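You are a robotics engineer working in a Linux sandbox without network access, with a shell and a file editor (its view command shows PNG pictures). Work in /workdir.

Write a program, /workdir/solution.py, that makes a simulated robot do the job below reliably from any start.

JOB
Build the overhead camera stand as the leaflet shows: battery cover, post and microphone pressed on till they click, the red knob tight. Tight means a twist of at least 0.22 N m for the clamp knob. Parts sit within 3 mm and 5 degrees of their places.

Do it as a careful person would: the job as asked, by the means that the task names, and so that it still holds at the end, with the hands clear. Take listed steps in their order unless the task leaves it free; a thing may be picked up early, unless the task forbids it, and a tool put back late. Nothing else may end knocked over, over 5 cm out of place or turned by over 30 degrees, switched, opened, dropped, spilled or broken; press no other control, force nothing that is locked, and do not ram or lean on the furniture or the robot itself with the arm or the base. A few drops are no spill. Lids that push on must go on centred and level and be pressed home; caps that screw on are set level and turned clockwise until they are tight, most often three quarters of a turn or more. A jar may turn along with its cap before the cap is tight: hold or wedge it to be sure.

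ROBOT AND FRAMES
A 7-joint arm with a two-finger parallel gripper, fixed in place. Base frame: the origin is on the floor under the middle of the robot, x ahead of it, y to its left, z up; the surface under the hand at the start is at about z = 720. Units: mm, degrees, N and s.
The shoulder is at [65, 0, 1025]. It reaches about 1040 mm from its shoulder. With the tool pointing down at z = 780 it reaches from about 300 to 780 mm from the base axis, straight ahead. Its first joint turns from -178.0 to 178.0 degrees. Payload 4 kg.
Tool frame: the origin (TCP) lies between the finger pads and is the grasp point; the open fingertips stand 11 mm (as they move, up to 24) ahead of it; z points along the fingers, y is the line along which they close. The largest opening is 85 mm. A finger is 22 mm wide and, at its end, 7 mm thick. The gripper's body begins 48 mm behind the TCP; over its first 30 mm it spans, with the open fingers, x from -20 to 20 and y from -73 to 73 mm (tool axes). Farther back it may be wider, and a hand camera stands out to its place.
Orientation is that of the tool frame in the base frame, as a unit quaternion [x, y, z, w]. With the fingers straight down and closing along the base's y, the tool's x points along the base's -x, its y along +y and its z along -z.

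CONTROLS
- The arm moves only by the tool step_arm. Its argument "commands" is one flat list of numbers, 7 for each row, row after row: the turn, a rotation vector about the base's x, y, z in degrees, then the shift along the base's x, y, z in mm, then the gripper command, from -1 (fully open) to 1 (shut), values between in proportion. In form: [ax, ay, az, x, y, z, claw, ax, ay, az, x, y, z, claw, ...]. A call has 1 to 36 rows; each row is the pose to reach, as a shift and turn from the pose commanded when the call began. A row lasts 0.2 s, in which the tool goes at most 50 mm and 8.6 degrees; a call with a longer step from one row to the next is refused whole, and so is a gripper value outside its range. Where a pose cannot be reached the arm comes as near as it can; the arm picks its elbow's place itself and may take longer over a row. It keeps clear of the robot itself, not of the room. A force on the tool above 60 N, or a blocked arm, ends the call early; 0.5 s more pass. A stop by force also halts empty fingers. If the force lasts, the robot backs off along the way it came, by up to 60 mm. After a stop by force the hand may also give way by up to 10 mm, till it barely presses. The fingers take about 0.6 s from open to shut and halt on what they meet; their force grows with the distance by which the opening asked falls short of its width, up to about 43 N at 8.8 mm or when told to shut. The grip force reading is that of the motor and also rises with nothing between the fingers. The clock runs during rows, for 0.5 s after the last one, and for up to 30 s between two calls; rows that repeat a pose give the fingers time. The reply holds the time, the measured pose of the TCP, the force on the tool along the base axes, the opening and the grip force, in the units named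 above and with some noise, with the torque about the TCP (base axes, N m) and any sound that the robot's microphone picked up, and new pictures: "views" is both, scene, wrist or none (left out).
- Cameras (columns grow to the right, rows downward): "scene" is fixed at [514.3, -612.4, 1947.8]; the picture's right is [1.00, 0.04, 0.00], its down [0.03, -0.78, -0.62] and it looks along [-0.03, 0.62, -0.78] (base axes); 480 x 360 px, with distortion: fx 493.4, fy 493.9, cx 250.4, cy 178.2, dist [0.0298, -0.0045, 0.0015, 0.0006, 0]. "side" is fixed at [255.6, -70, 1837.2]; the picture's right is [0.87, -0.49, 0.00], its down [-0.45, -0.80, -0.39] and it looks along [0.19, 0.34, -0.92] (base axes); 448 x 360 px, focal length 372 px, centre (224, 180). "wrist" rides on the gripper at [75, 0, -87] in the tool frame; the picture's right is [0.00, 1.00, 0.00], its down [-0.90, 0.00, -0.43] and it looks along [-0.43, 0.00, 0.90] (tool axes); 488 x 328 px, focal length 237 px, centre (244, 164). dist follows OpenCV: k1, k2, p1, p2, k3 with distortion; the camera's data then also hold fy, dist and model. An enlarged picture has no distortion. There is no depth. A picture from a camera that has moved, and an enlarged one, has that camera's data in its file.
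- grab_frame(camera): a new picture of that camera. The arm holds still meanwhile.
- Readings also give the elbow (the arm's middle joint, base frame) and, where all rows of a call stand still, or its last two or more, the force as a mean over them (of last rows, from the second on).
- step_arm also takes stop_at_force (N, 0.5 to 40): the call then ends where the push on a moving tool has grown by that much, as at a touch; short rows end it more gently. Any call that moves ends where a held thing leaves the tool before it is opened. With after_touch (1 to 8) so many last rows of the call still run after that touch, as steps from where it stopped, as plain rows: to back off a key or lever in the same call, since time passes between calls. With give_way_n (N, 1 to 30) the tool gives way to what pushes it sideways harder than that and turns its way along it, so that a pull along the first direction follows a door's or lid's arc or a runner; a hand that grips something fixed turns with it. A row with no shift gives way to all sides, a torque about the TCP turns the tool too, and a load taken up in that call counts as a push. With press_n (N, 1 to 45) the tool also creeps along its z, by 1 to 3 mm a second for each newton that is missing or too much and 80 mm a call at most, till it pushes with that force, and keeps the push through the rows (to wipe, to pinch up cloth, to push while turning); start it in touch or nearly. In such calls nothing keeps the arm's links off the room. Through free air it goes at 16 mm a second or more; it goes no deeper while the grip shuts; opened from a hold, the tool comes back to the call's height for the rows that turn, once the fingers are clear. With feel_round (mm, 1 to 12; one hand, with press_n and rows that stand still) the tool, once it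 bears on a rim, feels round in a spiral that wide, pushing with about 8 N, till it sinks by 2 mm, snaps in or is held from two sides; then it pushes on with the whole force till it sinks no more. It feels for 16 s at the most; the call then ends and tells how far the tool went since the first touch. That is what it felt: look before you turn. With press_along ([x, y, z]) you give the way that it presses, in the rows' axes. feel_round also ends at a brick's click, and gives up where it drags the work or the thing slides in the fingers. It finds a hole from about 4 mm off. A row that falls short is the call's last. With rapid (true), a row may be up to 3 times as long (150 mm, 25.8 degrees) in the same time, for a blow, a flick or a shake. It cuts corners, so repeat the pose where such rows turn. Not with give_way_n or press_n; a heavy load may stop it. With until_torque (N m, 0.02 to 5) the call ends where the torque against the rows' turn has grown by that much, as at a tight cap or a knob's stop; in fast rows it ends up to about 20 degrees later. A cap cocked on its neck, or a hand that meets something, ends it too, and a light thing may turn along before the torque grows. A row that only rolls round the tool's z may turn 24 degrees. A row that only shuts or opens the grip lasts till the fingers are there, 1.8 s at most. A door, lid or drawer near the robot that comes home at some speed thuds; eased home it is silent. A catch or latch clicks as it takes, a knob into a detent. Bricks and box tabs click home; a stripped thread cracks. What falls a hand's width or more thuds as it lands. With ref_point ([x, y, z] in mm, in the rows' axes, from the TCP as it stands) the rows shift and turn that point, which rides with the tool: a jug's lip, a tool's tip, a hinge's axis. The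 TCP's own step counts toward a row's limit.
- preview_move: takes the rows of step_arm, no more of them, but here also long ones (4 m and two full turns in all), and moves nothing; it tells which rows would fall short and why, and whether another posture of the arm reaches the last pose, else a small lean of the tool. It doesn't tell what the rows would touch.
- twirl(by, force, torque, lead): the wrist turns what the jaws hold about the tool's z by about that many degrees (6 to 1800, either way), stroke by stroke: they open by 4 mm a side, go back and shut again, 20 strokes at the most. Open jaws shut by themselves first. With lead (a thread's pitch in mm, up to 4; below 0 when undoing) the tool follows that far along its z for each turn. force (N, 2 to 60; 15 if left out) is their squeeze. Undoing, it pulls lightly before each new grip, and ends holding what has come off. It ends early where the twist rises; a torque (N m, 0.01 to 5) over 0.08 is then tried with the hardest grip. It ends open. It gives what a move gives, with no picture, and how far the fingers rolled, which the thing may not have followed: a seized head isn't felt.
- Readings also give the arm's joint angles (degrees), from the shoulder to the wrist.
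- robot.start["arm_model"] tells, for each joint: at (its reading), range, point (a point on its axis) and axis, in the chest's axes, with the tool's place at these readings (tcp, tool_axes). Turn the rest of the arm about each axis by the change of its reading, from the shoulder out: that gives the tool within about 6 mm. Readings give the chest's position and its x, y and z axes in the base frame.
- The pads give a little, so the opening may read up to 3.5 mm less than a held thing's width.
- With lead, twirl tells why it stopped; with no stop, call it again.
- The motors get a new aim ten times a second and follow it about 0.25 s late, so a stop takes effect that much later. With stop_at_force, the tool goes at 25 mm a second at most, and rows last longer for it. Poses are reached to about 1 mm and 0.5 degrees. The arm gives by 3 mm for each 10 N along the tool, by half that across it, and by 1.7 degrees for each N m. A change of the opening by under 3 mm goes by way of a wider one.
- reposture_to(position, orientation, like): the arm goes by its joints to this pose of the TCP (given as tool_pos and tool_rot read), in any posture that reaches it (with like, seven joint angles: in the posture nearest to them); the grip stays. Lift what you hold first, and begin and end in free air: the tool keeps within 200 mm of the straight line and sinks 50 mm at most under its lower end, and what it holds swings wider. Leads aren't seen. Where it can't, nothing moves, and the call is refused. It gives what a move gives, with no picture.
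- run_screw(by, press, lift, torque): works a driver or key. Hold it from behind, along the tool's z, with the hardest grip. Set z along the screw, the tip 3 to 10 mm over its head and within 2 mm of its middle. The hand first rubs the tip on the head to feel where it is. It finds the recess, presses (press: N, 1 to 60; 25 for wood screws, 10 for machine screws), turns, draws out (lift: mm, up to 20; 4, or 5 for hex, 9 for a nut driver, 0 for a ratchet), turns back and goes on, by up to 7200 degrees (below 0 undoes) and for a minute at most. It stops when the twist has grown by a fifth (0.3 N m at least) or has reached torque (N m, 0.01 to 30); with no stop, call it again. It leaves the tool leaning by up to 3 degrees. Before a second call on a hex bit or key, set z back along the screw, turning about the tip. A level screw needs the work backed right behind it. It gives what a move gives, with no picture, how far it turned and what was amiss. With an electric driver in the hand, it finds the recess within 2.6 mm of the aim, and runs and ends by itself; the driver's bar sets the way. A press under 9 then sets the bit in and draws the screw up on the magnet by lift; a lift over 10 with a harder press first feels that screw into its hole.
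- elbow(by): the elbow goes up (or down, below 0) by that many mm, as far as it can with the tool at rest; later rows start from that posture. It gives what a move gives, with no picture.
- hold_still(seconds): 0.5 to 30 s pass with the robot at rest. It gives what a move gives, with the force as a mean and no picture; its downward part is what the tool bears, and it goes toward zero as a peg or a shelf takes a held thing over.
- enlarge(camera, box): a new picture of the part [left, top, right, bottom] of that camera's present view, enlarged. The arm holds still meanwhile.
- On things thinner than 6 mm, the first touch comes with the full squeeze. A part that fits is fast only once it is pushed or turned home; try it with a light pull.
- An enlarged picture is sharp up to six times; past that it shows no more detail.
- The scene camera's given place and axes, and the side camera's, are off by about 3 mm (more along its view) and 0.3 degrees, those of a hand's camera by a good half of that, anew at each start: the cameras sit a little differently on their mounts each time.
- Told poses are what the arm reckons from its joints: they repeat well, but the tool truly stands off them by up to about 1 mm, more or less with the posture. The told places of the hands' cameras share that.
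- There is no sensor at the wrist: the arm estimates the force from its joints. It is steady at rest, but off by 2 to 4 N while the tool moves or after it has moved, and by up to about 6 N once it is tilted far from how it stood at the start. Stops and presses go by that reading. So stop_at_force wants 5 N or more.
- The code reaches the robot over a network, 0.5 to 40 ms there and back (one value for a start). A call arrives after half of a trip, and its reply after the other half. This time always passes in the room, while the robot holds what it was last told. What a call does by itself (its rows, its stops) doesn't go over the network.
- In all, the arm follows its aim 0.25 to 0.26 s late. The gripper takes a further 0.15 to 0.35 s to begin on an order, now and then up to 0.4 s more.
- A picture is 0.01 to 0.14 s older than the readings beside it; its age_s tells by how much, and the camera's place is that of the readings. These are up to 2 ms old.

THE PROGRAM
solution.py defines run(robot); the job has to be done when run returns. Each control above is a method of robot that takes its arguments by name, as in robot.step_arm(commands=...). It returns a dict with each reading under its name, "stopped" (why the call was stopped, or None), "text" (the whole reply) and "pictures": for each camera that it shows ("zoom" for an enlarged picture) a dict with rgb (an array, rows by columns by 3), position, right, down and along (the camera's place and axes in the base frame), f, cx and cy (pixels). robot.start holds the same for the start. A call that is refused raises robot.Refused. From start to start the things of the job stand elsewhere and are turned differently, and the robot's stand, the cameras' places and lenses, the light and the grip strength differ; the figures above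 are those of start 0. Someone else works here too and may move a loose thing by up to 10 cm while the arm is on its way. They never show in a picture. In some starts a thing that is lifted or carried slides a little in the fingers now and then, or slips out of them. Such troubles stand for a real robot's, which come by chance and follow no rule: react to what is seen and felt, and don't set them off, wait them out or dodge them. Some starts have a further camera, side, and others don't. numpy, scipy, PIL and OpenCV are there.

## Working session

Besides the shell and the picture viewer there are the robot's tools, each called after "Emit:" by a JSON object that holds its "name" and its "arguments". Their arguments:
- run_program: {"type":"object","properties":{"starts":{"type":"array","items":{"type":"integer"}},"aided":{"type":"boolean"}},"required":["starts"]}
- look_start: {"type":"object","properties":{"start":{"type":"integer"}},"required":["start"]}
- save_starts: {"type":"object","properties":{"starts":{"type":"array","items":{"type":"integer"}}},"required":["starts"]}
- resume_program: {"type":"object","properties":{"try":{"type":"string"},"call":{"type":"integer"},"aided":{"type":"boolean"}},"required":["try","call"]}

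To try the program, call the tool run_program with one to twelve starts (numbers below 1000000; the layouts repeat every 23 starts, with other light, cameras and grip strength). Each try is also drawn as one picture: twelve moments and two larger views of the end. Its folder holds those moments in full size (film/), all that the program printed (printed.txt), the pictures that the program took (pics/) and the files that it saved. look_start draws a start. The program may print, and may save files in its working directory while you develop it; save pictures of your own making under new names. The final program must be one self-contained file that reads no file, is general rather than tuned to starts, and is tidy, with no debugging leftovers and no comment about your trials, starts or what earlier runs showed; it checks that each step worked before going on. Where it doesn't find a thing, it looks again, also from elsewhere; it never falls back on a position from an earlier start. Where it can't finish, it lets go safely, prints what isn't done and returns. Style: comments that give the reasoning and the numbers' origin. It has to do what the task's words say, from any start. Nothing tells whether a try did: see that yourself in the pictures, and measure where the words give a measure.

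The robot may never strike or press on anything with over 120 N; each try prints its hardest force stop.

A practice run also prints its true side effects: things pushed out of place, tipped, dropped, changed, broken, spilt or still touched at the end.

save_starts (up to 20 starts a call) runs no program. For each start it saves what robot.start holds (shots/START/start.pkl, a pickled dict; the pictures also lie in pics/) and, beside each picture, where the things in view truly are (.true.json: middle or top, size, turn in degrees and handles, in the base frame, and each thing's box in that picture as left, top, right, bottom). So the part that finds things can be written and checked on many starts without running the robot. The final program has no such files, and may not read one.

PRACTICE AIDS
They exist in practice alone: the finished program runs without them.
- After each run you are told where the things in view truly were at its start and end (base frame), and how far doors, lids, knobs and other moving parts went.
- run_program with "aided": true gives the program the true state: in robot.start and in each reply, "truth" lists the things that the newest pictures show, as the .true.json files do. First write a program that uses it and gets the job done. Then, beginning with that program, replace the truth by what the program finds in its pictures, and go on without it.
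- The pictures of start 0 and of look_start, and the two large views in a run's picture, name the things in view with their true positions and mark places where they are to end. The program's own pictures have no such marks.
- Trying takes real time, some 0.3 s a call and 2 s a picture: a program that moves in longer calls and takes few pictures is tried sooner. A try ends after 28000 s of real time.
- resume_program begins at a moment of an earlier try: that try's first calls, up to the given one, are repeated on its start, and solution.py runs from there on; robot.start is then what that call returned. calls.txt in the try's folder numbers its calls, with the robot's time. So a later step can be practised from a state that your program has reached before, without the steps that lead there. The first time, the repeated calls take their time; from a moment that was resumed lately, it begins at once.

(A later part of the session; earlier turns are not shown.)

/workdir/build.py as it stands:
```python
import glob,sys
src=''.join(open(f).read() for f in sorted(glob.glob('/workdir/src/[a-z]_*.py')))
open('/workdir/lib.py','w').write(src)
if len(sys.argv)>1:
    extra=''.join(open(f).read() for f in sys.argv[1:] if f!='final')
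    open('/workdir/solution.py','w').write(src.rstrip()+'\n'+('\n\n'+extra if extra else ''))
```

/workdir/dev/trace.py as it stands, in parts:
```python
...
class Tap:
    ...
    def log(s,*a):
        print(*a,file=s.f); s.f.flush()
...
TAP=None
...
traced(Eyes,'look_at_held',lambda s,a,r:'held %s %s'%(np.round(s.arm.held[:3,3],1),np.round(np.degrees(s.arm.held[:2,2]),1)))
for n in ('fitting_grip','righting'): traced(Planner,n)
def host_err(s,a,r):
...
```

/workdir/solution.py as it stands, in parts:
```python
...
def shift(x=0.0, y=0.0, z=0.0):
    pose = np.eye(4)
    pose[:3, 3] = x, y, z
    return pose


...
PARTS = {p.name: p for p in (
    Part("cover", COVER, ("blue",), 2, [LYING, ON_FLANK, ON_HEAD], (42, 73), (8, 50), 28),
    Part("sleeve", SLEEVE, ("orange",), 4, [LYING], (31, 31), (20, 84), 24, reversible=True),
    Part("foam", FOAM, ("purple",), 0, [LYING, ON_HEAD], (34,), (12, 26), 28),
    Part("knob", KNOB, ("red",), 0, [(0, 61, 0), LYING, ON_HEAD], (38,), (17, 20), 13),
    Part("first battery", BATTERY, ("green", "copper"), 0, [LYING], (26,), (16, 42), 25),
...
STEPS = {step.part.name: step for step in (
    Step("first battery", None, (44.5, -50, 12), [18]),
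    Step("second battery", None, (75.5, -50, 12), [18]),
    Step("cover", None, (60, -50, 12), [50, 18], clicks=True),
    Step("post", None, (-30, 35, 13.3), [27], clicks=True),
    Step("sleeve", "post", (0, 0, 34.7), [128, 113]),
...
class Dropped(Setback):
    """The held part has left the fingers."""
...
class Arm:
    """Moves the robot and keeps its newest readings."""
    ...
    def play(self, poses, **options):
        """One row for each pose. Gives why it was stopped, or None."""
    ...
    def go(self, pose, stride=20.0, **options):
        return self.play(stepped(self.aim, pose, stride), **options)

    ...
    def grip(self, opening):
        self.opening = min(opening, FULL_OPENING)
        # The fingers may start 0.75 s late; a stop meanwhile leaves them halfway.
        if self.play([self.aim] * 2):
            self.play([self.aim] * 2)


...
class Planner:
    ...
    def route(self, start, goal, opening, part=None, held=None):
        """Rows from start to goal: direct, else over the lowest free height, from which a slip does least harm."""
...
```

View /workdir/tmp/v.png

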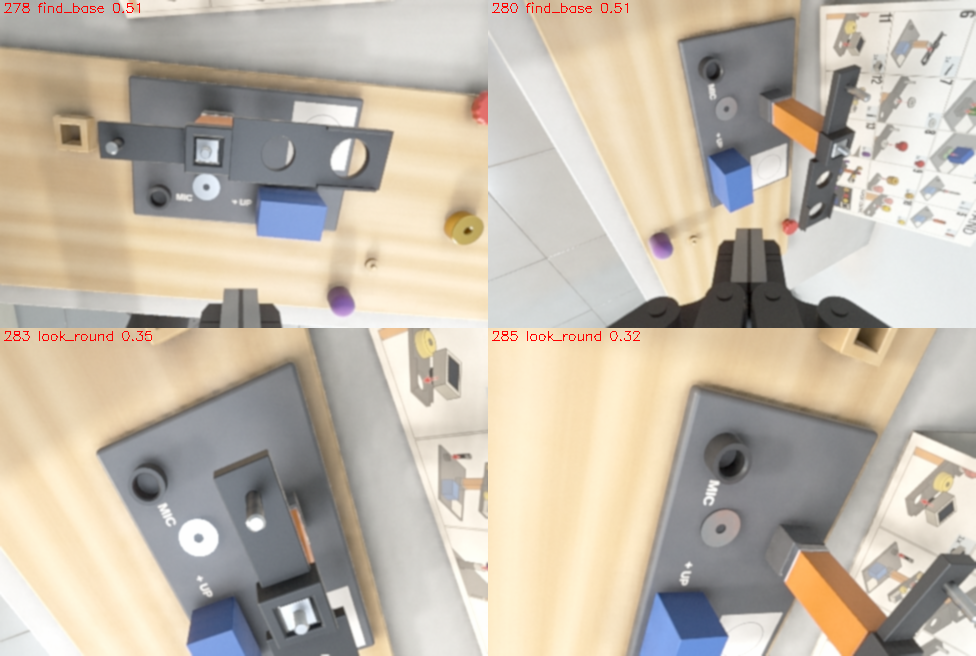

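```bash
cd /workdir && for k in "look_at_host" "look_at_held"; do grep -h -B1 "< $k" runs/02[12]*/log.txt | grep match | awk '{if(!($2 in m)||$3<m[$2])m[$2]=$3} END{for(k in m)printf "%s %s; ",k,m[k]; print ""}'; done; grep -h -A6 "> inspect" runs/02[12]*/log.txt | awk '/> inspect/{f=1} /match/&&f{f=0; print $2,$3}' | sort | awk '{a[$1]=a[$1]" "$2} END{for(k in a)print k,a[k]}'
cat > dev/x3.py <<'EOF'
import os
_seed=int(os.getcwd().split('start')[-1]); _rng=np.random.default_rng(_seed+int(os.getcwd().split('/')[-1][:3]))
_victims=set(_rng.choice(list(STEPS),4,replace=False)) if _seed>=46 else set()
_travel=travel
def travel(arm,planner,goal,opening=None):
    if arm.part and arm.part.name in _victims and TAP.stack[-1].startswith('take_aim'):
        _victims.discard(arm.part.name)
        rows=planner.route(arm.aim,goal,arm.width,arm.part,arm.held); k=max(1,int(len(rows)*_rng.uniform(.45,1.0)))
        arm.play(rows[:k]); part,arm.part=arm.part,None; o=arm.opening
        arm.grip(arm.width+8); arm.grip(o); arm.part=part; TAP.log('## injected drop',part.name); print('(practice drop)',end=' ')
        raise Dropped("it has slipped out of the fingers")
    return _travel(arm,planner,goal,opening)
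EOF
sed -i "s/for n in ('fitting_grip','righting')/for n in ('fitting_grip','righting','shoving')/" dev/trace.py
python3 build.py dev/trace.py dev/x3.py; mkdir -p tmp/023_start50 && cd tmp/023_start50 && PYTHONPATH=/workdir python3 -c "
import solution as s, numpy as np
print(s._victims)
class R:
    start=dict(tool_pos=[400,0,900],tool_rot=[1,0,0,0],width=29.5); n=0
    def step_arm(q,commands,**k):
        q.n+=1; print(len(commands)//7,commands[:7]); return dict(q.start,finger_force=1.5,stopped='stopped in row 3: the held thing left the tool; the' if q.n==1 else None)
a=s.Arm(R()); a.part=s.PARTS['foam']; print(a.go(s.shift(z=-17)@a.aim,1.5))"; grep -n "play(" /workdir/src/*.py | cut -c1-170 | grep -v "\[" 
```

```text
boom 0.69; base 0.59; mic 0.64; post 0.56; 
camera 0.74; battery 0.57; weight 0.70; washer 0.71; boom 0.77; mic 0.91; knob 0.61; foam 0.27; lamp 0.31; post 0.67; cover 0.79; sleeve 0.76; 
camera  0.69 0.70 0.70 0.79 0.79 0.86 0.87
battery  0.71 0.71 0.73 0.73 0.74 0.74 0.75 0.75 0.75 0.75 0.75 0.75 0.76 0.76 0.76 0.77 0.79
weight  0.63 0.70 0.70 0.71 0.77 0.83 0.83
washer  0.79 0.81 0.82 0.85 0.86 0.87 0.94
boom  0.60 0.65 0.67 0.69 0.71 0.72 0.75 0.76
lamp  0.71 0.77 0.80 0.80 0.81 0.83 0.89
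foam  0.02 0.03 0.03 0.03 0.03 0.03 0.03 0.03 0.03 0.03 0.03 0.03 0.04 0.04 0.04 0.04 0.04 0.04 0.16 0.62 0.63 0.66
sleeve  0.74 0.75 0.78 0.79 0.83 0.84 0.85 0.86
/workdir/src/e_arm.py:88:    def play(self, poses, **options):
/workdir/src/e_arm.py:113:        return self.play(stepped(self.aim, pose, stride), **options)
/workdir/src/g_eyes.py:9:        stop = arm.play(planner.route(arm.aim, pose, widest, arm.part, arm.held))
/workdir/src/g_eyes.py:73:            arm.play(stepped(arm.aim, nudged(arm.aim, SHOULDER, aside * UP), 45, swung))
/workdir/src/h_build.py:38:        if arm.play(rows):Traceback (most recent call last):
  File "<string>", line 2, in <module>
    import solution as s, numpy as np
  File "/workdir/solution.py", line 18, in <module>
    import cv2
ModuleNotFoundError: No module named 'cv2'
```

```bash
cd /workdir && ls && ls dev src bak && wc -l src/* && cat dev/x3.py && cat dev/trace.py && ls -d runs/* 2>/dev/null | tail -20
```

```text
bak
build.py
data.py
dev
dims.py
ed.py
lib.py
lst.py
meas.py
mont.py
pics
probe_lib.py
runs
shots
sl.py
solution.py
src
start0
t.py
t10.py
t2.py
t3.py
t4.py
t5.py
t6.py
t7.py
t8.py
t9.py
tmp
tr.py
v.py
bak:
src_020
src_021

dev:
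arm2.py
c.sh
common.py
l.sh
lg.sh
lg2.sh
p6.py
phys1.py
phys2.py
phys3.py
phys4.py
phys5.py
s.sh
trace.py
x1.py
x2.py
x3.py
zoom.py

src:
a_geom.py
b_models.py
c_vision.py
d_bench.py
e_arm.py
f_plan.py
g_eyes.py
h_build.py
   232 src/a_geom.py
   165 src/b_models.py
   276 src/c_vision.py
   254 src/d_bench.py
   145 src/e_arm.py
   289 src/f_plan.py
   224 src/g_eyes.py
   529 src/h_build.py
  2114 total
import os
_seed=int(os.getcwd().split('start')[-1]); _rng=np.random.default_rng(_seed+int(os.getcwd().split('/')[-1][:3]))
_victims=set(_rng.choice(list(STEPS),4,replace=False)) if _seed>=46 else set()
_travel=travel
def travel(arm,planner,goal,opening=None):
    if arm.part and arm.part.name in _victims and TAP.stack[-1].startswith('take_aim'):
        _victims.discard(arm.part.name)
        rows=planner.route(arm.aim,goal,arm.width,arm.part,arm.held); k=max(1,int(len(rows)*_rng.uniform(.45,1.0)))
        arm.play(rows[:k]); part,arm.part=arm.part,None; o=arm.opening
        arm.grip(arm.width+8); arm.grip(o); arm.part=part; TAP.log('## injected drop',part.name); print('(practice drop)',end=' ')
        raise Dropped("it has slipped out of the fingers")
    return _travel(arm,planner,goal,opening)
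import pickle, time, traceback
np.set_printoptions(suppress=True)
NAME={'green battery':'battery','battery cover':'cover','stand post':'post','spacer sleeve':'sleeve','camera boom':'boom','wide washer':'washer','clamp knob':'knob','brass counterweight':'weight','spot lamp':'lamp','small camera':'camera','pencil microphone':'mic','foam windscreen':'foam','camera stand base':'base'}
class Tap:
    def __init__(s,robot):
        s.r=robot; s.start=robot.start; s.Refused=robot.Refused; s.f=open('log.txt','w'); s.n=0; s.shots=[]; s.last=robot.start; s.stack=[]; s.truth={}; s.states={}; s.b=None; s.fits=[]
    def log(s,*a):
        print(*a,file=s.f); s.f.flush()
    def __getattr__(s,name):
        def call(**kw):
            r=getattr(s.r,name)(**kw); s.n+=1
            k={a:b for a,b in kw.items() if a!='commands'}
            if 'tool_pos' in r:
                s.last=r
                extra={a:b for a,b in r.items() if a=='heard' or 'reach' in a}
                s.log('    .',s.n,name[:4],len(kw.get('commands',[]))//7,*k.values(),'t',r['t'],r['tool_pos'],'F',r['wrist_force'],'Mz',r['moment'][2],*(['yaw %.1f'%heading(Rotation.from_quat(r['tool_rot']).as_matrix()[:,0])] if 'tighten' in s.stack else []),'w',r['width'],r['finger_force'],'j',[int(j) for j in r['joint angles']],(r['stopped'] or '')[:60],extra or '')
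            for p in r.get('pictures',{}).values():
                q=dict(p,tag='/'.join(s.stack),n=s.n,cam=kw.get('camera'),tool_pos=s.last['tool_pos'],tool_R=Rotation.from_quat(s.last['tool_rot']).as_matrix(),width=s.last['width'],truth=r.get('truth'))
                q['png']=cv2.imencode('.png',q.pop('rgb'))[1]; s.shots.append(q); p['n']=s.n
            by={}
            for t in r.get('truth') or []:
                if t['name'] in NAME: by.setdefault(NAME[t['name']],[]).append(t)
            s.truth.update(by)
            return r
        return call
    def err(s,name,model,pose):
        ts=s.truth.get(name.split()[-1])
        if not ts or pose is None: return ''
        c=carry(pose,model.middle); t=min(ts,key=lambda t:np.linalg.norm(c-t['centre']))
        return 'ERR %s tilt %.1f/%s yaw %.1f/%s'%(np.round(c-t['centre'],1),angle(pose[:3,2],UP),t['tilt'],heading(pose[:3,0]),t['yaw'])
    def save(s): pickle.dump(dict(shots=s.shots,states=s.states,fits=s.fits),open('trace.pkl','wb'))
TAP=None
def short(x):
    if isinstance(x,Part): return x.name
    if isinstance(x,Step): return x.part.name
    if isinstance(x,Grip): return 'grip(pitch %.0f tcp %s open %s lift %s)'%(angle(x.tool[:3,2],-UP),np.round(x.tool[:3,3]),x.opening,None if x.lift is None else np.round(x.lift))
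    if isinstance(x,np.ndarray): return '%s/%.0f'%(np.round(x[:3,3],1),angle(x[:3,2],UP)) if x.shape==(4,4) else str(np.round(x)) if x.size<4 else ''
    if isinstance(x,tuple): return ' '.join(map(short,x))
    if isinstance(x,(float,np.floating)): return '%.2f'%x
    return '' if isinstance(x,list) else str(x)
def state():
    b=TAP.b; e=b.eyes; B=e.bench; a=b.arm
    return dict(board=B.board,base=B.base,leaflet=B.leaflet,poses={p.name:q for p,q in B.poses.items()},built=[p.name for p in B.built],mount=e.mount,error=e.mount_error,grey=e.grey,aim=a.aim,opening=a.opening,part=a.part and a.part.name,held=a.held)
def traced(cls,name,after=None):
    f=getattr(cls,name)
    def g(self,*a,**k):
        pad=' '*len(TAP.stack); t0=time.process_time()
        if TAP.b.bench: TAP.states[TAP.n,name]=state()
        if cls is Builder: TAP.log(pad+'>',name,short(a),'@',TAP.n)
        TAP.stack.append(name+(':'+short(a[0]) if a and isinstance(a[0],(Part,Step)) else ''))
        try: r=f(self,*a,**k)
        except Setback as e: TAP.log(pad+'!',name,'SETBACK',e); raise
        finally: TAP.stack.pop()
        TAP.log(pad+'<',name,short(a[:1]),'=',short(r),'cpu %.0f'%(time.process_time()-t0),after(self,a,r) if after else '')
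        return r
    setattr(cls,name,g)
def all_err(self,a,r):
    B=TAP.b.bench
    return ''.join('\n      %s %s'%(p.name,short(B.poses[p])+' '+TAP.err(p.name,p.model,B.poses[p]) if p in B.poses else 'MISSING') for p in PARTS.values() if p not in B.built)
MODELS={id(v):k.lower() for k,v in list(globals().items()) if isinstance(v,Model)}
_match=match
def match(model,pose,views,others=()):
    r=_match(model,pose,views,others); n=MODELS.get(id(model),'foam')
    TAP.fits.append((TAP.n,'/'.join(TAP.stack),n,pose,[v.n for v in views],r))
    if (TAP.stack or [''])[-1].split(':')[0] not in ('search','survey','look_round'): TAP.log('       match',n,'%.2f'%r,TAP.err(n,model,pose))
    return r
_vi=View.__init__
def vi(self,picture,*a): _vi(self,picture,*a); self.n=picture.get('n')
View.__init__=vi
_bi=Builder.__init__
def bi(self,robot): _bi(self,robot); TAP.b=self
Builder.__init__=bi
traced(Bench,'search',lambda s,a,r:TAP.err(a[0].name,a[0].model,r[1]))
traced(Eyes,'find_bench',lambda s,a,r:short((s.bench.board,s.bench.leaflet)))
traced(Eyes,'calibrate',lambda s,a,r:'mount %s %s'%(np.round(s.mount_error[:3,3],2),np.round(turn_between(np.eye(4),s.mount_error),2)))
traced(Eyes,'survey',lambda s,a,r:short((s.bench.board,s.bench.leaflet))+all_err(s,a,r)); traced(Eyes,'look_round'); traced(Eyes,'look_closely')
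traced(Eyes,'look_at_held',lambda s,a,r:'held %s %s'%(np.round(s.arm.held[:3,3],1),np.round(np.degrees(s.arm.held[:2,2]),1)))
for n in ('fitting_grip','righting','shoving'): traced(Planner,n)
def host_err(s,a,r):
    h=a[0].host
    return TAP.err(h.name,h.model,s.bench.poses[h]) if h else TAP.err('base',BASE,s.bench.base)
for n,f in list(vars(Builder).items()):
    if callable(f) and n not in ('__init__','settled','landing','missing','boom_line','hand_over','build','complete','secure','sits','release'): traced(Builder,n,host_err if n=='take_aim' else None)
traced(Screwing,'open'); traced(Screwing,'tighten',lambda s,a,r:'turned %.0f'%s.turned); traced(Eyes,'find_base',lambda s,a,r:TAP.err('base',BASE,s.bench.base)); traced(Eyes,'look_at_host')
_run=run
def run(robot):
    global TAP
    TAP=Tap(robot)
    try: _run(TAP)
    except Exception: TAP.log(traceback.format_exc()); print(traceback.format_exc()[-400:])
    finally: TAP.save()
runs/018_start3
runs/018_start4
runs/018_start7
runs/019_start1
runs/019_start10
runs/019_start11
runs/019_start27
runs/020_start1
runs/020_start10
runs/020_start12
runs/020_start27
runs/021_start27
runs/021_start5
runs/021_start9
runs/022_start12
runs/022_start2
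runs/022_start23
runs/022_start26
runs/022_start6
runs/022_start8
```

```bash
cd /workdir && cat src/h_build.py
```

```text
# ---------------------------------------------------------------- building

# Where to try next after landing on a rim, in the tool's x and y. The holes have about
# 1 mm of play, and the camera's slanting view is least sure along x.
MISSES = [(0, 0), (0, 0), (0.9, 0), (-0.9, 0), (0, 0.9), (0, -0.9), (1.8, 0), (-1.8, 0)]
TOUCH = 6.0  # N; the force reading is off by up to 4 N on a moving arm
PUSH = 5.5  # mm past a touch; the arm gives 1 mm for about 2 N, and a catch takes 5 N
TIGHT = 0.33  # N m; the 0.22 asked for, and twice the error of the reading


class Screwing:
    """Turns the knob on its stud, stroke by stroke. Unless the knob is pushed down meanwhile, the twist
    lifts the post out of its catch. A stop by torque would let that push off, so the end is felt for in steps."""

    RUN = 360 * THREAD_LENGTH / THREAD_PITCH

    def __init__(self, arm):
        self.arm, knob = arm, arm.aim @ arm.held
        grip = Grip(arm.part, 0, 0, arm.part.top, arm.part.depth)
        self.centred = knob @ turn(z=heading(inverse(arm.held)[:2, 0])) @ grip.tool
        self.askew = inverse(self.centred) @ arm.aim  # till the first new grip
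        self.turned = self.wound = 0.0  # the knob in all, and the wrist
        # The last joint has to stay within 140 degrees of its middle.
        self.first, self.last = arm.reading["joint angles"][6] + np.array([-140, 140])
        self.strains = []

    def pose(self, height):
        sunk = THREAD_PITCH * min(self.turned, self.RUN + 360) / 360
        return shift(z=height - sunk) @ self.centred @ turn(z=self.wound) @ self.askew

    def twist(self, by):
        """Turns on, and says whether that seems to have taken more than the turns before."""
        arm, rows, count = self.arm, [self.pose(-PUSH)], int(abs(by) / 8) + 1
        for _ in range(count):
            self.turned += by / count
            self.wound += by / count
            rows.append(self.pose(-PUSH))
        if arm.play(rows):
            left = turn_between(rows[-1], arm.aim)[2]
            left = (left + 10) % 360 - 10 if by > 0 else left
            self.turned, self.wound = self.turned - left, self.wound - left
        # Two rough measures: the reading, and how far the arm gives (1.7 degrees for each N m).
        self.strains.append(0.3 * arm.reading["moment"][2] + 0.7 * turn_between(arm.aim, arm.pose)[2] / 1.7)
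        return self.strains[-1] - np.median(self.strains) > 0.2

    def open(self):
        """Lets go, and gives the twist that the knob had. The torque reading has an offset
        that only holds still while the arm does, so that is what the reading loses."""
        holding = self.arm.reading["moment"][2]
        self.arm.grip(48)
        return holding - self.arm.reading["moment"][2]

    def shut(self):
        self.arm.go(self.pose(0), 6)
        self.arm.grip(0)
        if self.arm.width < 30:
            raise Dropped("it has come off the stud")

    def tighten(self):
        """From a grip on the knob to an open hand. Says whether it was measured as tight."""
        torques = [0.0]
        while True:
            free_run = self.RUN - 330 - self.turned  # the thread may take up to a turn early
            if torques[-1] > 0.15:
                self.twist((TIGHT + 0.1 - torques[-1]) / 0.013)  # the twist grows by 0.013 N m a degree
            elif free_run > 1:
                self.twist(min(self.last - self.wound, free_run))
            else:
                while self.wound < self.last and not self.twist(10):
                    pass
            torques.append(self.open())
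            self.askew = np.eye(4)
            # Weak fingers may slip on the knob a little short of the aim.
            if torques[-1] > TIGHT or sum(torque > 0.15 for torque in torques) > 8 or self.turned > 2 * self.RUN:
                return max(torques) > TIGHT - 0.06
            if self.wound > self.last - 30:
                self.arm.go(self.pose(0))
                self.arm.roll(self.first - self.wound)
                self.wound = self.first
            self.shut()


class Builder:
    """Does the steps."""

    def __init__(self, robot):
        self.arm = Arm(robot)
        self.eyes = Eyes(robot, self.arm)
        self.flaws = []  # of parts that are built in, and that further tries didn't mend

    @property
    def bench(self):
        return self.eyes.bench

    def landing(self, step):
        return self.bench.seat(step) @ shift(z=step.bears)

    def pick(self, part, grip):
        arm, bench, model = self.arm, self.bench, part.model
        travel(arm, Planner(bench), bench.poses[part] @ grip.tool @ shift(z=-grip.standoff), grip.opening)
        # A last look, since someone may have moved it while the hand was on its way.
        views, others = [self.eyes.picture(carry(bench.poses[part], model.corners), 12)], bench.things(part)
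        pose = fit(model, bench.poses[part], views, (0.1, 0.1, 0.7, 1.5, 1.5, 0.2), 4, others)
        if match(model, pose, views, others) < GONE:
            raise Setback("it has been moved")
        bench.poses[part] = pose
        tool = pose @ grip.tool
        stop = arm.go(tool @ shift(z=-grip.standoff / 2), 5, stop_at_force=1.5 * TOUCH)
        if not stop:
            arm.trim()
            stop = arm.go(tool, 4, stop_at_force=1.5 * TOUCH)
        if stop:
            bench.snags.append(tool)
            arm.go(tool @ shift(z=-grip.standoff))
            raise Setback("the fingers met something on the way in")
        # The foam takes 2 N for a squeeze of 5 mm, which is many times its weight.
        squeeze = 5 if model is FOAM else 0
        arm.grip(grip.width - squeeze if squeeze else 0)
        if abs(arm.width + squeeze - grip.width) > 4:
            arm.grip(grip.opening)
            arm.go(tool @ shift(z=-grip.standoff))
            raise Setback("the fingers didn't close on it")
        arm.part, arm.held = part, inverse(arm.pose) @ bench.poses.pop(part)
        arm.held[1, 3] = inverse(grip.tool)[1, 3]
        if not part.sides:  # told with its y between the pads
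            arm.held = arm.held @ turn(z=heading(arm.held[1, :2]) - 90)
        stop = arm.go(shift(*grip.lift) @ arm.aim, 8)
        if stop:
            raise Setback(stop)

    def hand_over(self):
        """From here on the held part counts as standing where it is."""
        arm = self.arm
        self.bench.poses[arm.part] = arm.pose @ arm.held
        arm.part = arm.held = None

    def release(self, standoff):
        """Opens a little and backs the hand off along its fingers."""
        arm = self.arm
        self.hand_over()
        arm.grip(arm.width + 14)
        arm.go(arm.aim @ shift(z=-standoff), 15)

    def set_down(self, tilt=0):
        """Stands the held part on a free spot."""
        arm = self.arm
        for _ in range(3):
            planner = Planner(self.bench, spare=0.4)
            for _ in range(2):  # once more there, in case it has slid on the way
                self.eyes.look_at_held()
                spots = planner.free_spots(arm.part, carry(arm.pose @ arm.held, arm.part.model.middle))
                tool = planner.placing(arm.part, arm.held, arm.width, tilt, spots, arm.aim)
                if tool is None:
                    raise Setback("there is no way to set it down")
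                travel(arm, planner, shift(z=30) @ tool)
            if not arm.go(shift(z=8) @ tool, 4, stop_at_force=TOUCH):
                arm.trim()
                arm.go(tool, 2, stop_at_force=TOUCH)
                return self.release(60)
            self.bench.snags.append(tool)
            arm.go(shift(z=50) @ arm.aim)
        raise Setback("something is in the way at every free spot")

    def stand_up(self, part, spare=1.0):
        """Moves a part to a free spot, upright or on the way to that. Says whether it could be gripped."""
        grip, tilt = Planner(self.bench, part, spare).righting(part)
        if grip:
            self.pick(part, grip)
            self.set_down(tilt)
        return grip is not None

    def shove(self, part):
        """Pushes a part out of a tight spot with the shut fingertips. Says whether there was a way to."""
        arm = self.arm
        tool, way = Planner(self.bench, part, spare=0.5).shoving(part)
        if tool is None:
            return False
        travel(arm, Planner(self.bench), tool @ shift(z=-60), 0)
        if not arm.go(tool, 4, stop_at_force=1.5 * TOUCH):
            arm.go(shift(*way) @ tool, 4, stop_at_force=1.5 * TOUCH)
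            self.bench.poses[part] = shift(*(arm.aim - tool)[:3, 3] - 4 * unit(way)) @ self.bench.poses[part]
            arm.go(shift(*-6 * unit(way)) @ arm.aim)
        arm.go(arm.aim @ shift(z=-60), 10)
        return True

    def make_room(self, part):
        """Moves the nearest loose part that can be in the open hand's way. Says whether there was one."""
        bench = self.bench

        def gap(other):
            return other.model.bulk.gap(part.model.skin, inverse(bench.poses[other]) @ bench.poses[part], 100)

        for other in sorted((p for p in bench.loose() if p is not part and gap(p) < 50), key=gap):
            self.eyes.locate(other)
            if self.stand_up(other):
                self.eyes.locate(other)
                return True
        return False

    def fetch(self, step):
        """Picks the step's part up the way it has to be held, standing it up first if need be."""
        part = step.part
        for _ in range(8):
            self.eyes.locate(part)
            for spare in (1.0, 0.3):  # the hand goes in by touch, so a close fit is worth a try
                grip = Planner(self.bench, part, spare).fitting_grip(step, self.landing(step))
                if grip:
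                    return self.pick(part, grip)
                if self.stand_up(part, spare):
                    break
            else:
                if not (self.make_room(part) or self.shove(part)):
                    raise Setback("there is no room to grip it")
        raise Setback("it won't stand up")

    def take_aim(self, step):
        """Looks at the held part and its host from right beside the place, where the errors
        of arm and camera are the same for both. Gives the tool's pose with the part landed."""
        arm, bench, planner = self.arm, self.bench, Planner(self.bench, spare=0.4)
        spin = planner.fitting_spin(step, self.landing(step), arm.held, arm.width)
        if spin is None:
            raise Setback("the hand has no room at its place")
        mouth = carry(self.landing(step), circle(16, step.entries[-1])[::4])
        over = shift(z=step.entries[0]) @ self.landing(step) @ turn(z=spin) @ inverse(arm.held)
        options = []
        for offset in itertools.product((0, -30, -55), (0, -45, 45), (-18, -45, -75)):
            tool = over @ shift(*offset)
            if in_reach(tool) and planner.room(tool, arm.width, arm.part, arm.held) > 10:
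                screens = Bulk(planner.things + [(fingers(arm.width), tool), (arm.part.model, tool @ arm.held)])
                hidden = screens.hides(mouth + 2 * UP, (tool @ self.eyes.mount)[:3, 3]).any(0).mean()
                options.append((hidden + np.linalg.norm(offset) / 250, tool))
        if not options:
            raise Setback("the hand has no room over its place")
        travel(arm, planner, min(options, key=lambda o: o[0])[1])
        self.eyes.look_at_host(step.host, mouth)
        self.eyes.look_at_held()
        home = self.landing(step) @ turn(z=spin) @ inverse(arm.held)
        # Pushed in aslant, a part would swivel on between the pads; held by its stud, the post would spin.
        if (angle(home[:3, 2], -UP) > 12 or arm.width < min(arm.part.widths) - 8
                or not Planner(bench, spare=0.4).can_fit(step, home, arm.width)):
            raise Setback("it has slid too far in the fingers")
        return home

    def lower(self, step, home):
        """Lowers the part by touch, creeping at each rim. Says whether it got all the way down."""
        arm = self.arm
        top = step.entries[0] + 4
        travel(arm, Planner(self.bench), shift(z=top + 16) @ home)
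        for height in (top + 8, top):
            arm.go(shift(z=height) @ home, 4)
            arm.trim()
        arm.clicked = False
        heights = [top]
        while heights[-1] > 0.5:
            # A stop comes 0.25 s late: 1 mm a row keeps a landing under 10 N.
            careful = any(-3 < heights[-1] - rim < 7 for rim in (*step.entries, -2))
            heights.append(max(heights[-1] - (1 if careful else 4), 0.5))
        arm.play([shift(z=height) @ home for height in heights], stop_at_force=TOUCH)
        left = (arm.pose - home)[2, 3]
        if 2.5 < left < step.entries[-1] - 4:  # it is in, and merely rubs
            arm.go(shift(z=0.5 - left) @ arm.aim, 1.5, stop_at_force=2 * TOUCH)
            left = (arm.pose - home)[2, 3]
        if left > 2.5 and not arm.clicked:
            arm.go(shift(z=top + 14 - left) @ arm.aim, 10)
            return False
        return True

    def press(self):
        """Presses the held part till its catch clicks, with 20 N at most: beyond that it slides in the fingers."""
        arm, start = self.arm, self.arm.aim
        for depth in (4.5, 7, 10):
            arm.go(shift(z=-depth) @ start, 1.5)
            if arm.clicked:
                break
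        arm.go(shift(z=-2) @ start)
        return arm.clicked

    def push_on(self, part):
        """Presses on a fitted part's top with the shut fingertips."""
        arm, planner = self.arm, Planner(self.bench)
        tool = planner.from_above(self.bench.seat(STEPS[part.name]) @ shift(z=part.top), 0, range(0, 360, 15))
        travel(arm, planner, shift(z=40) @ tool, 0)
        arm.go(shift(z=-PUSH) @ tool, 3, stop_at_force=2.5 * TOUCH)
        arm.go(shift(z=30) @ tool, 8)

    def close_round(self, tips, width):
        """Closes the fingers just to that width, with their tips at that pose. What is between them is set straight."""
        arm, planner = self.arm, Planner(self.bench)
        tool = planner.from_above(tips, width, (0, 180))
        travel(arm, planner, shift(z=50) @ tool, min(width + 35, FULL_OPENING))
        arm.go(shift(z=30) @ tool, 5)
        arm.trim()
        if not arm.go(tool, 4, stop_at_force=TOUCH):
            for play in (16, 8, 0.5, 14):  # in steps, so as not to fling it
                arm.grip(width + play)
        arm.go(shift(z=50) @ tool, 10)

    def work_down(self, step):
        """Pushes the foam home, and sets it straight if it has cocked. Gripped and
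        pulled off for a new try, it would take the microphone along."""
        bench, part = self.bench, step.part
        for _ in range(3):
            seated = self.inspect(step)
            if not (seated or bench.over_seat(part, bench.middle(part))):
                return False
            if not seated:
                cocked = inverse(bench.seat(step)) @ bench.poses[part]
                tips = shift(z=cocked[2, 3] + part.top - part.depth) @ turn(z=heading(cocked[:2, 2]) + 90)
                self.close_round(bench.seat(step) @ tips, part.widths[0])
            self.push_on(part)
            if seated:
                return True
        return self.inspect(step)

    def secure(self):
        """If a catch has been heard to let go, presses home all that are in, each by what stands on it."""
        built = self.bench.built
        for _ in range(3):
            if not self.arm.popped:
                return
            self.arm.popped = False
            for pile in (("cover",), ("knob", "post"), ("foam", "mic")):
                for part in [PARTS[name] for name in pile if PARTS[name] in built][:1]:
                    self.push_on(part)
        if self.arm.popped:
            self.flaws.append("a catch keeps letting go")

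    def boom_line(self):
        """Where the boom belongs, whatever the post's play in its socket."""
        return self.bench.base @ STEPS["post"].place @ STEPS["boom"].place

    def boom_miss(self):
        """Measures the boom. Gives how far the camera's hole stands to the left of where it belongs."""
        bench, boom = self.bench, PARTS["boom"]
        views = self.eyes.look(carry(self.boom_line(), BOOM.skin.dots[::7]), 20, 280, 2)
        bench.move_base(fit(BASE, bench.base, views, (0.02, 0.02, 0.5, 1.5, 1.5, 0.2), 4, bench.things(BASE)))
        pose, others = self.boom_line(), bench.things(boom)
        for reach in (12, 4):
            pose = fit(BOOM, pose, views, (0.5, 1, 3, 1, 1, 0.5), reach, others, pose)
        bench.poses[boom] = pose
        return (inverse(self.boom_line()) @ pose @ STEPS["camera"].place)[1, 3]

    def clamp(self, step):
        """Screws the held knob tight. It drags the boom round on its way down; if that ends
        out of line, the knob is eased by a quarter turn and the boom set straight."""
        arm, bench, screwing = self.arm, self.bench, Screwing(self.arm)
        self.hand_over()

        def leave():
            bench.poses[step.part] = self.bench.seat(step)
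            arm.go(screwing.pose(40), 15)

        def take():
            screwing.wound = screwing.first + 90
            travel(arm, Planner(bench), screwing.pose(40), 56)
            screwing.shut()

        tight = screwing.tighten()
        leave()
        if not (tight or self.inspect(step)):
            raise Setback("its thread doesn't take")
        bench.built.append(step.part)
        lead = 1.3  # mm at the camera's hole: about as far as tightening again drags it
        for again in range(4):
            miss = self.boom_miss()
            # Of the 3 mm allowed, the camera's play in its hole takes up to 1 mm, and this measure's error 0.5.
            if abs(miss) < 1.3 and tight or again == 3:
                break
            lead -= np.clip(miss / 2, -1, 1) if again else 0
            take()
            screwing.twist(-90)
            screwing.open()
            leave()
            self.flaws.append("the knob isn't tight")
            try:
                self.close_round(self.boom_line() @ shift(125, lead, 2), 50)
            finally:
                take()
                tight = screwing.tighten()
                self.flaws.pop()
                leave()
        if not tight:
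            self.flaws.append("the knob isn't tight")
        if abs(miss) > 3:
            self.flaws.append("the boom is out of line")

    def sits(self, step, views):
        """Do the views show the part in its place? If not, its likeliest pose near there is noted."""
        bench, part, model, seat = self.bench, step.part, step.part.model, self.bench.seat(step)
        others = bench.things(part)
        # The boom hangs by 5 degrees till the knob is down.
        pose = fit(model, seat, views, (1, 3 if model is BOOM else 1, 1, 0.7, 0.7, 0.7), 3 + model.radius / 15, others, seat)
        score = match(model, pose, views, others)
        free_score, free = bench.refined(part, seat, views)
        astray = (free_score > max(1.25 * score, FOUND)
                  and (np.linalg.norm((free - seat)[:3, 3]) > 3.5 or angle(free[:3, 2], seat[:3, 2]) > 8))
        if astray or score < GONE or np.linalg.norm((pose - seat)[:3, 3]) > 3:
            bench.poses[part], bench.last_seen[part] = free, carry(seat, model.middle)
            return False
        return True

    def inspect(self, step):
        """Looks at a part's place from two sides. Says whether it sits there."""
        model, seat = step.part.model, self.bench.seat(step)
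        self.bench.poses[step.part] = seat
        return self.sits(step, self.eyes.look(carry(seat, model.skin.dots[::7]), 20, 220 + model.radius / 2, 2))

    def settled(self, step):
        return self.work_down(step) if step.part.model is FOAM else self.inspect(step)

    def do(self, step):
        arm, part = self.arm, step.part
        self.fetch(step)
        if not any(self.lower(step, self.take_aim(step) @ shift(*miss)) for miss in MISSES):
            raise Setback("it won't go in")
        if part.model is KNOB:
            return self.clamp(step)
        if part.model is BOOM:
            arm.roll(-2)  # about as far as the knob will drag it the other way
        if part.model is FOAM:  # on 4 mm of the microphone it would cock
            arm.go(shift(z=5 - step.bears) @ arm.aim, 1.5, stop_at_force=2 * TOUCH)
        clicked = step.clicks and self.press()
        self.release(part.depth + 25)
        self.bench.poses[part] = self.bench.seat(step)
        if step.clicks and not clicked:
            raise Setback("it hasn't clicked")
        # A catch only clicks with its part in place.
        if not (clicked or self.settled(step)):
            raise Setback("it doesn't sit in its place")
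        self.bench.built.append(part)

    def let_go(self):
        """Empties the hand without dropping anything: on a free spot, else on whatever is below."""
        arm, part = self.arm, self.arm.part
        for tilt in (0, 90, angle(arm.held[:3, 2], -UP)):
            try:
                return self.set_down(tilt)
            except Dropped:
                raise
            except Setback:
                continue
        arm.go(shift(z=BOARD_TOP - 12 - arm.aim[2, 3]) @ arm.aim, 4, stop_at_force=TOUCH)
        self.release(40)
        self.bench.lose(part)

    def recover(self, step, setback):
        """Frees the hand after a setback and looks at what that may have changed."""
        arm, bench = self.arm, self.bench
        if arm.part and not isinstance(setback, Dropped):
            with contextlib.suppress(Dropped):
                self.let_go()
        fallen = arm.part
        if fallen:
            self.hand_over()
            bench.lose(fallen)
        if arm.opening < arm.width - 3:  # the fingers may have shut on what the part was going over
            arm.grip(arm.width + 12)
        for _ in range(6):
            if Planner(bench).room(arm.aim, arm.width) >= WIDE or arm.go(shift(z=30) @ arm.aim, 10):
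                break
        self.eyes.find_base()
        slid_in = fallen is step.part and bench.over_seat(fallen, bench.last_seen[fallen])
        if slid_in and not step.clicks and fallen.model is not KNOB and self.settled(step):
            bench.built.append(fallen)
        elif fallen:
            self.eyes.look_round(bench.last_seen[fallen])

    def complete(self, step):
        """Does a step, mending setbacks. Raises if they go on."""
        setback = None
        for _ in range(8):
            try:
                if setback:
                    self.recover(step, setback)
                if step.part not in self.bench.built:
                    self.do(step)
                return self.secure()
            except (Setback, self.arm.robot.Refused) as trouble:
                setback = trouble
                print(f"{step.part.name}: {setback}")
        raise setback

    def check_stand(self):
        """Looks whether the parts that merely rest on the stand are still there."""
        bench = self.bench
        steps = [STEPS[name] for name in ("weight", "lamp", "camera", "foam")]
        views = self.eyes.look(np.vstack([carry(self.bench.seat(s), s.part.model.skin.dots[::7]) for s in steps]), 10, 320, 3)
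        for step in steps:
            if not (self.sits(step, views) or self.inspect(step)):
                bench.built.remove(step.part)

    def build(self):
        eyes = self.eyes
        eyes.find_bench()
        eyes.calibrate()
        # No way is planned low over the bench while a part is unaccounted for, if looking again can help it.
        for yaws in (YAWS, (60, 90), (-60, -90)):
            if len(self.bench.poses) < len(PARTS):
                eyes.survey(yaws)
        for _ in range(2):
            if self.missing():
                for name in self.missing():
                    self.complete(STEPS[name])
                self.check_stand()

    def missing(self):
        return [name for name, step in STEPS.items() if not self.bench or step.part not in self.bench.built]

    def withdraw(self):
        """Ends with the hand empty, open and well above everything."""
        with contextlib.suppress(Dropped):
            if self.arm.part:
                self.let_go()
        self.arm.part = None
        travel(self.arm, Planner(self.bench), overhead(self.arm.aim))
        self.arm.grip(FULL_OPENING)


def run(robot):
    builder = Builder(robot)
    for task in (builder.build, builder.withdraw):
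        try:
            task()
        except (Setback, robot.Refused) as setback:
            print("Gave up:", setback)
        if not builder.bench:
            break
    undone = builder.missing() + builder.flaws
    print("Not done: " + ", ".join(undone) if undone else "The stand is built.")
```

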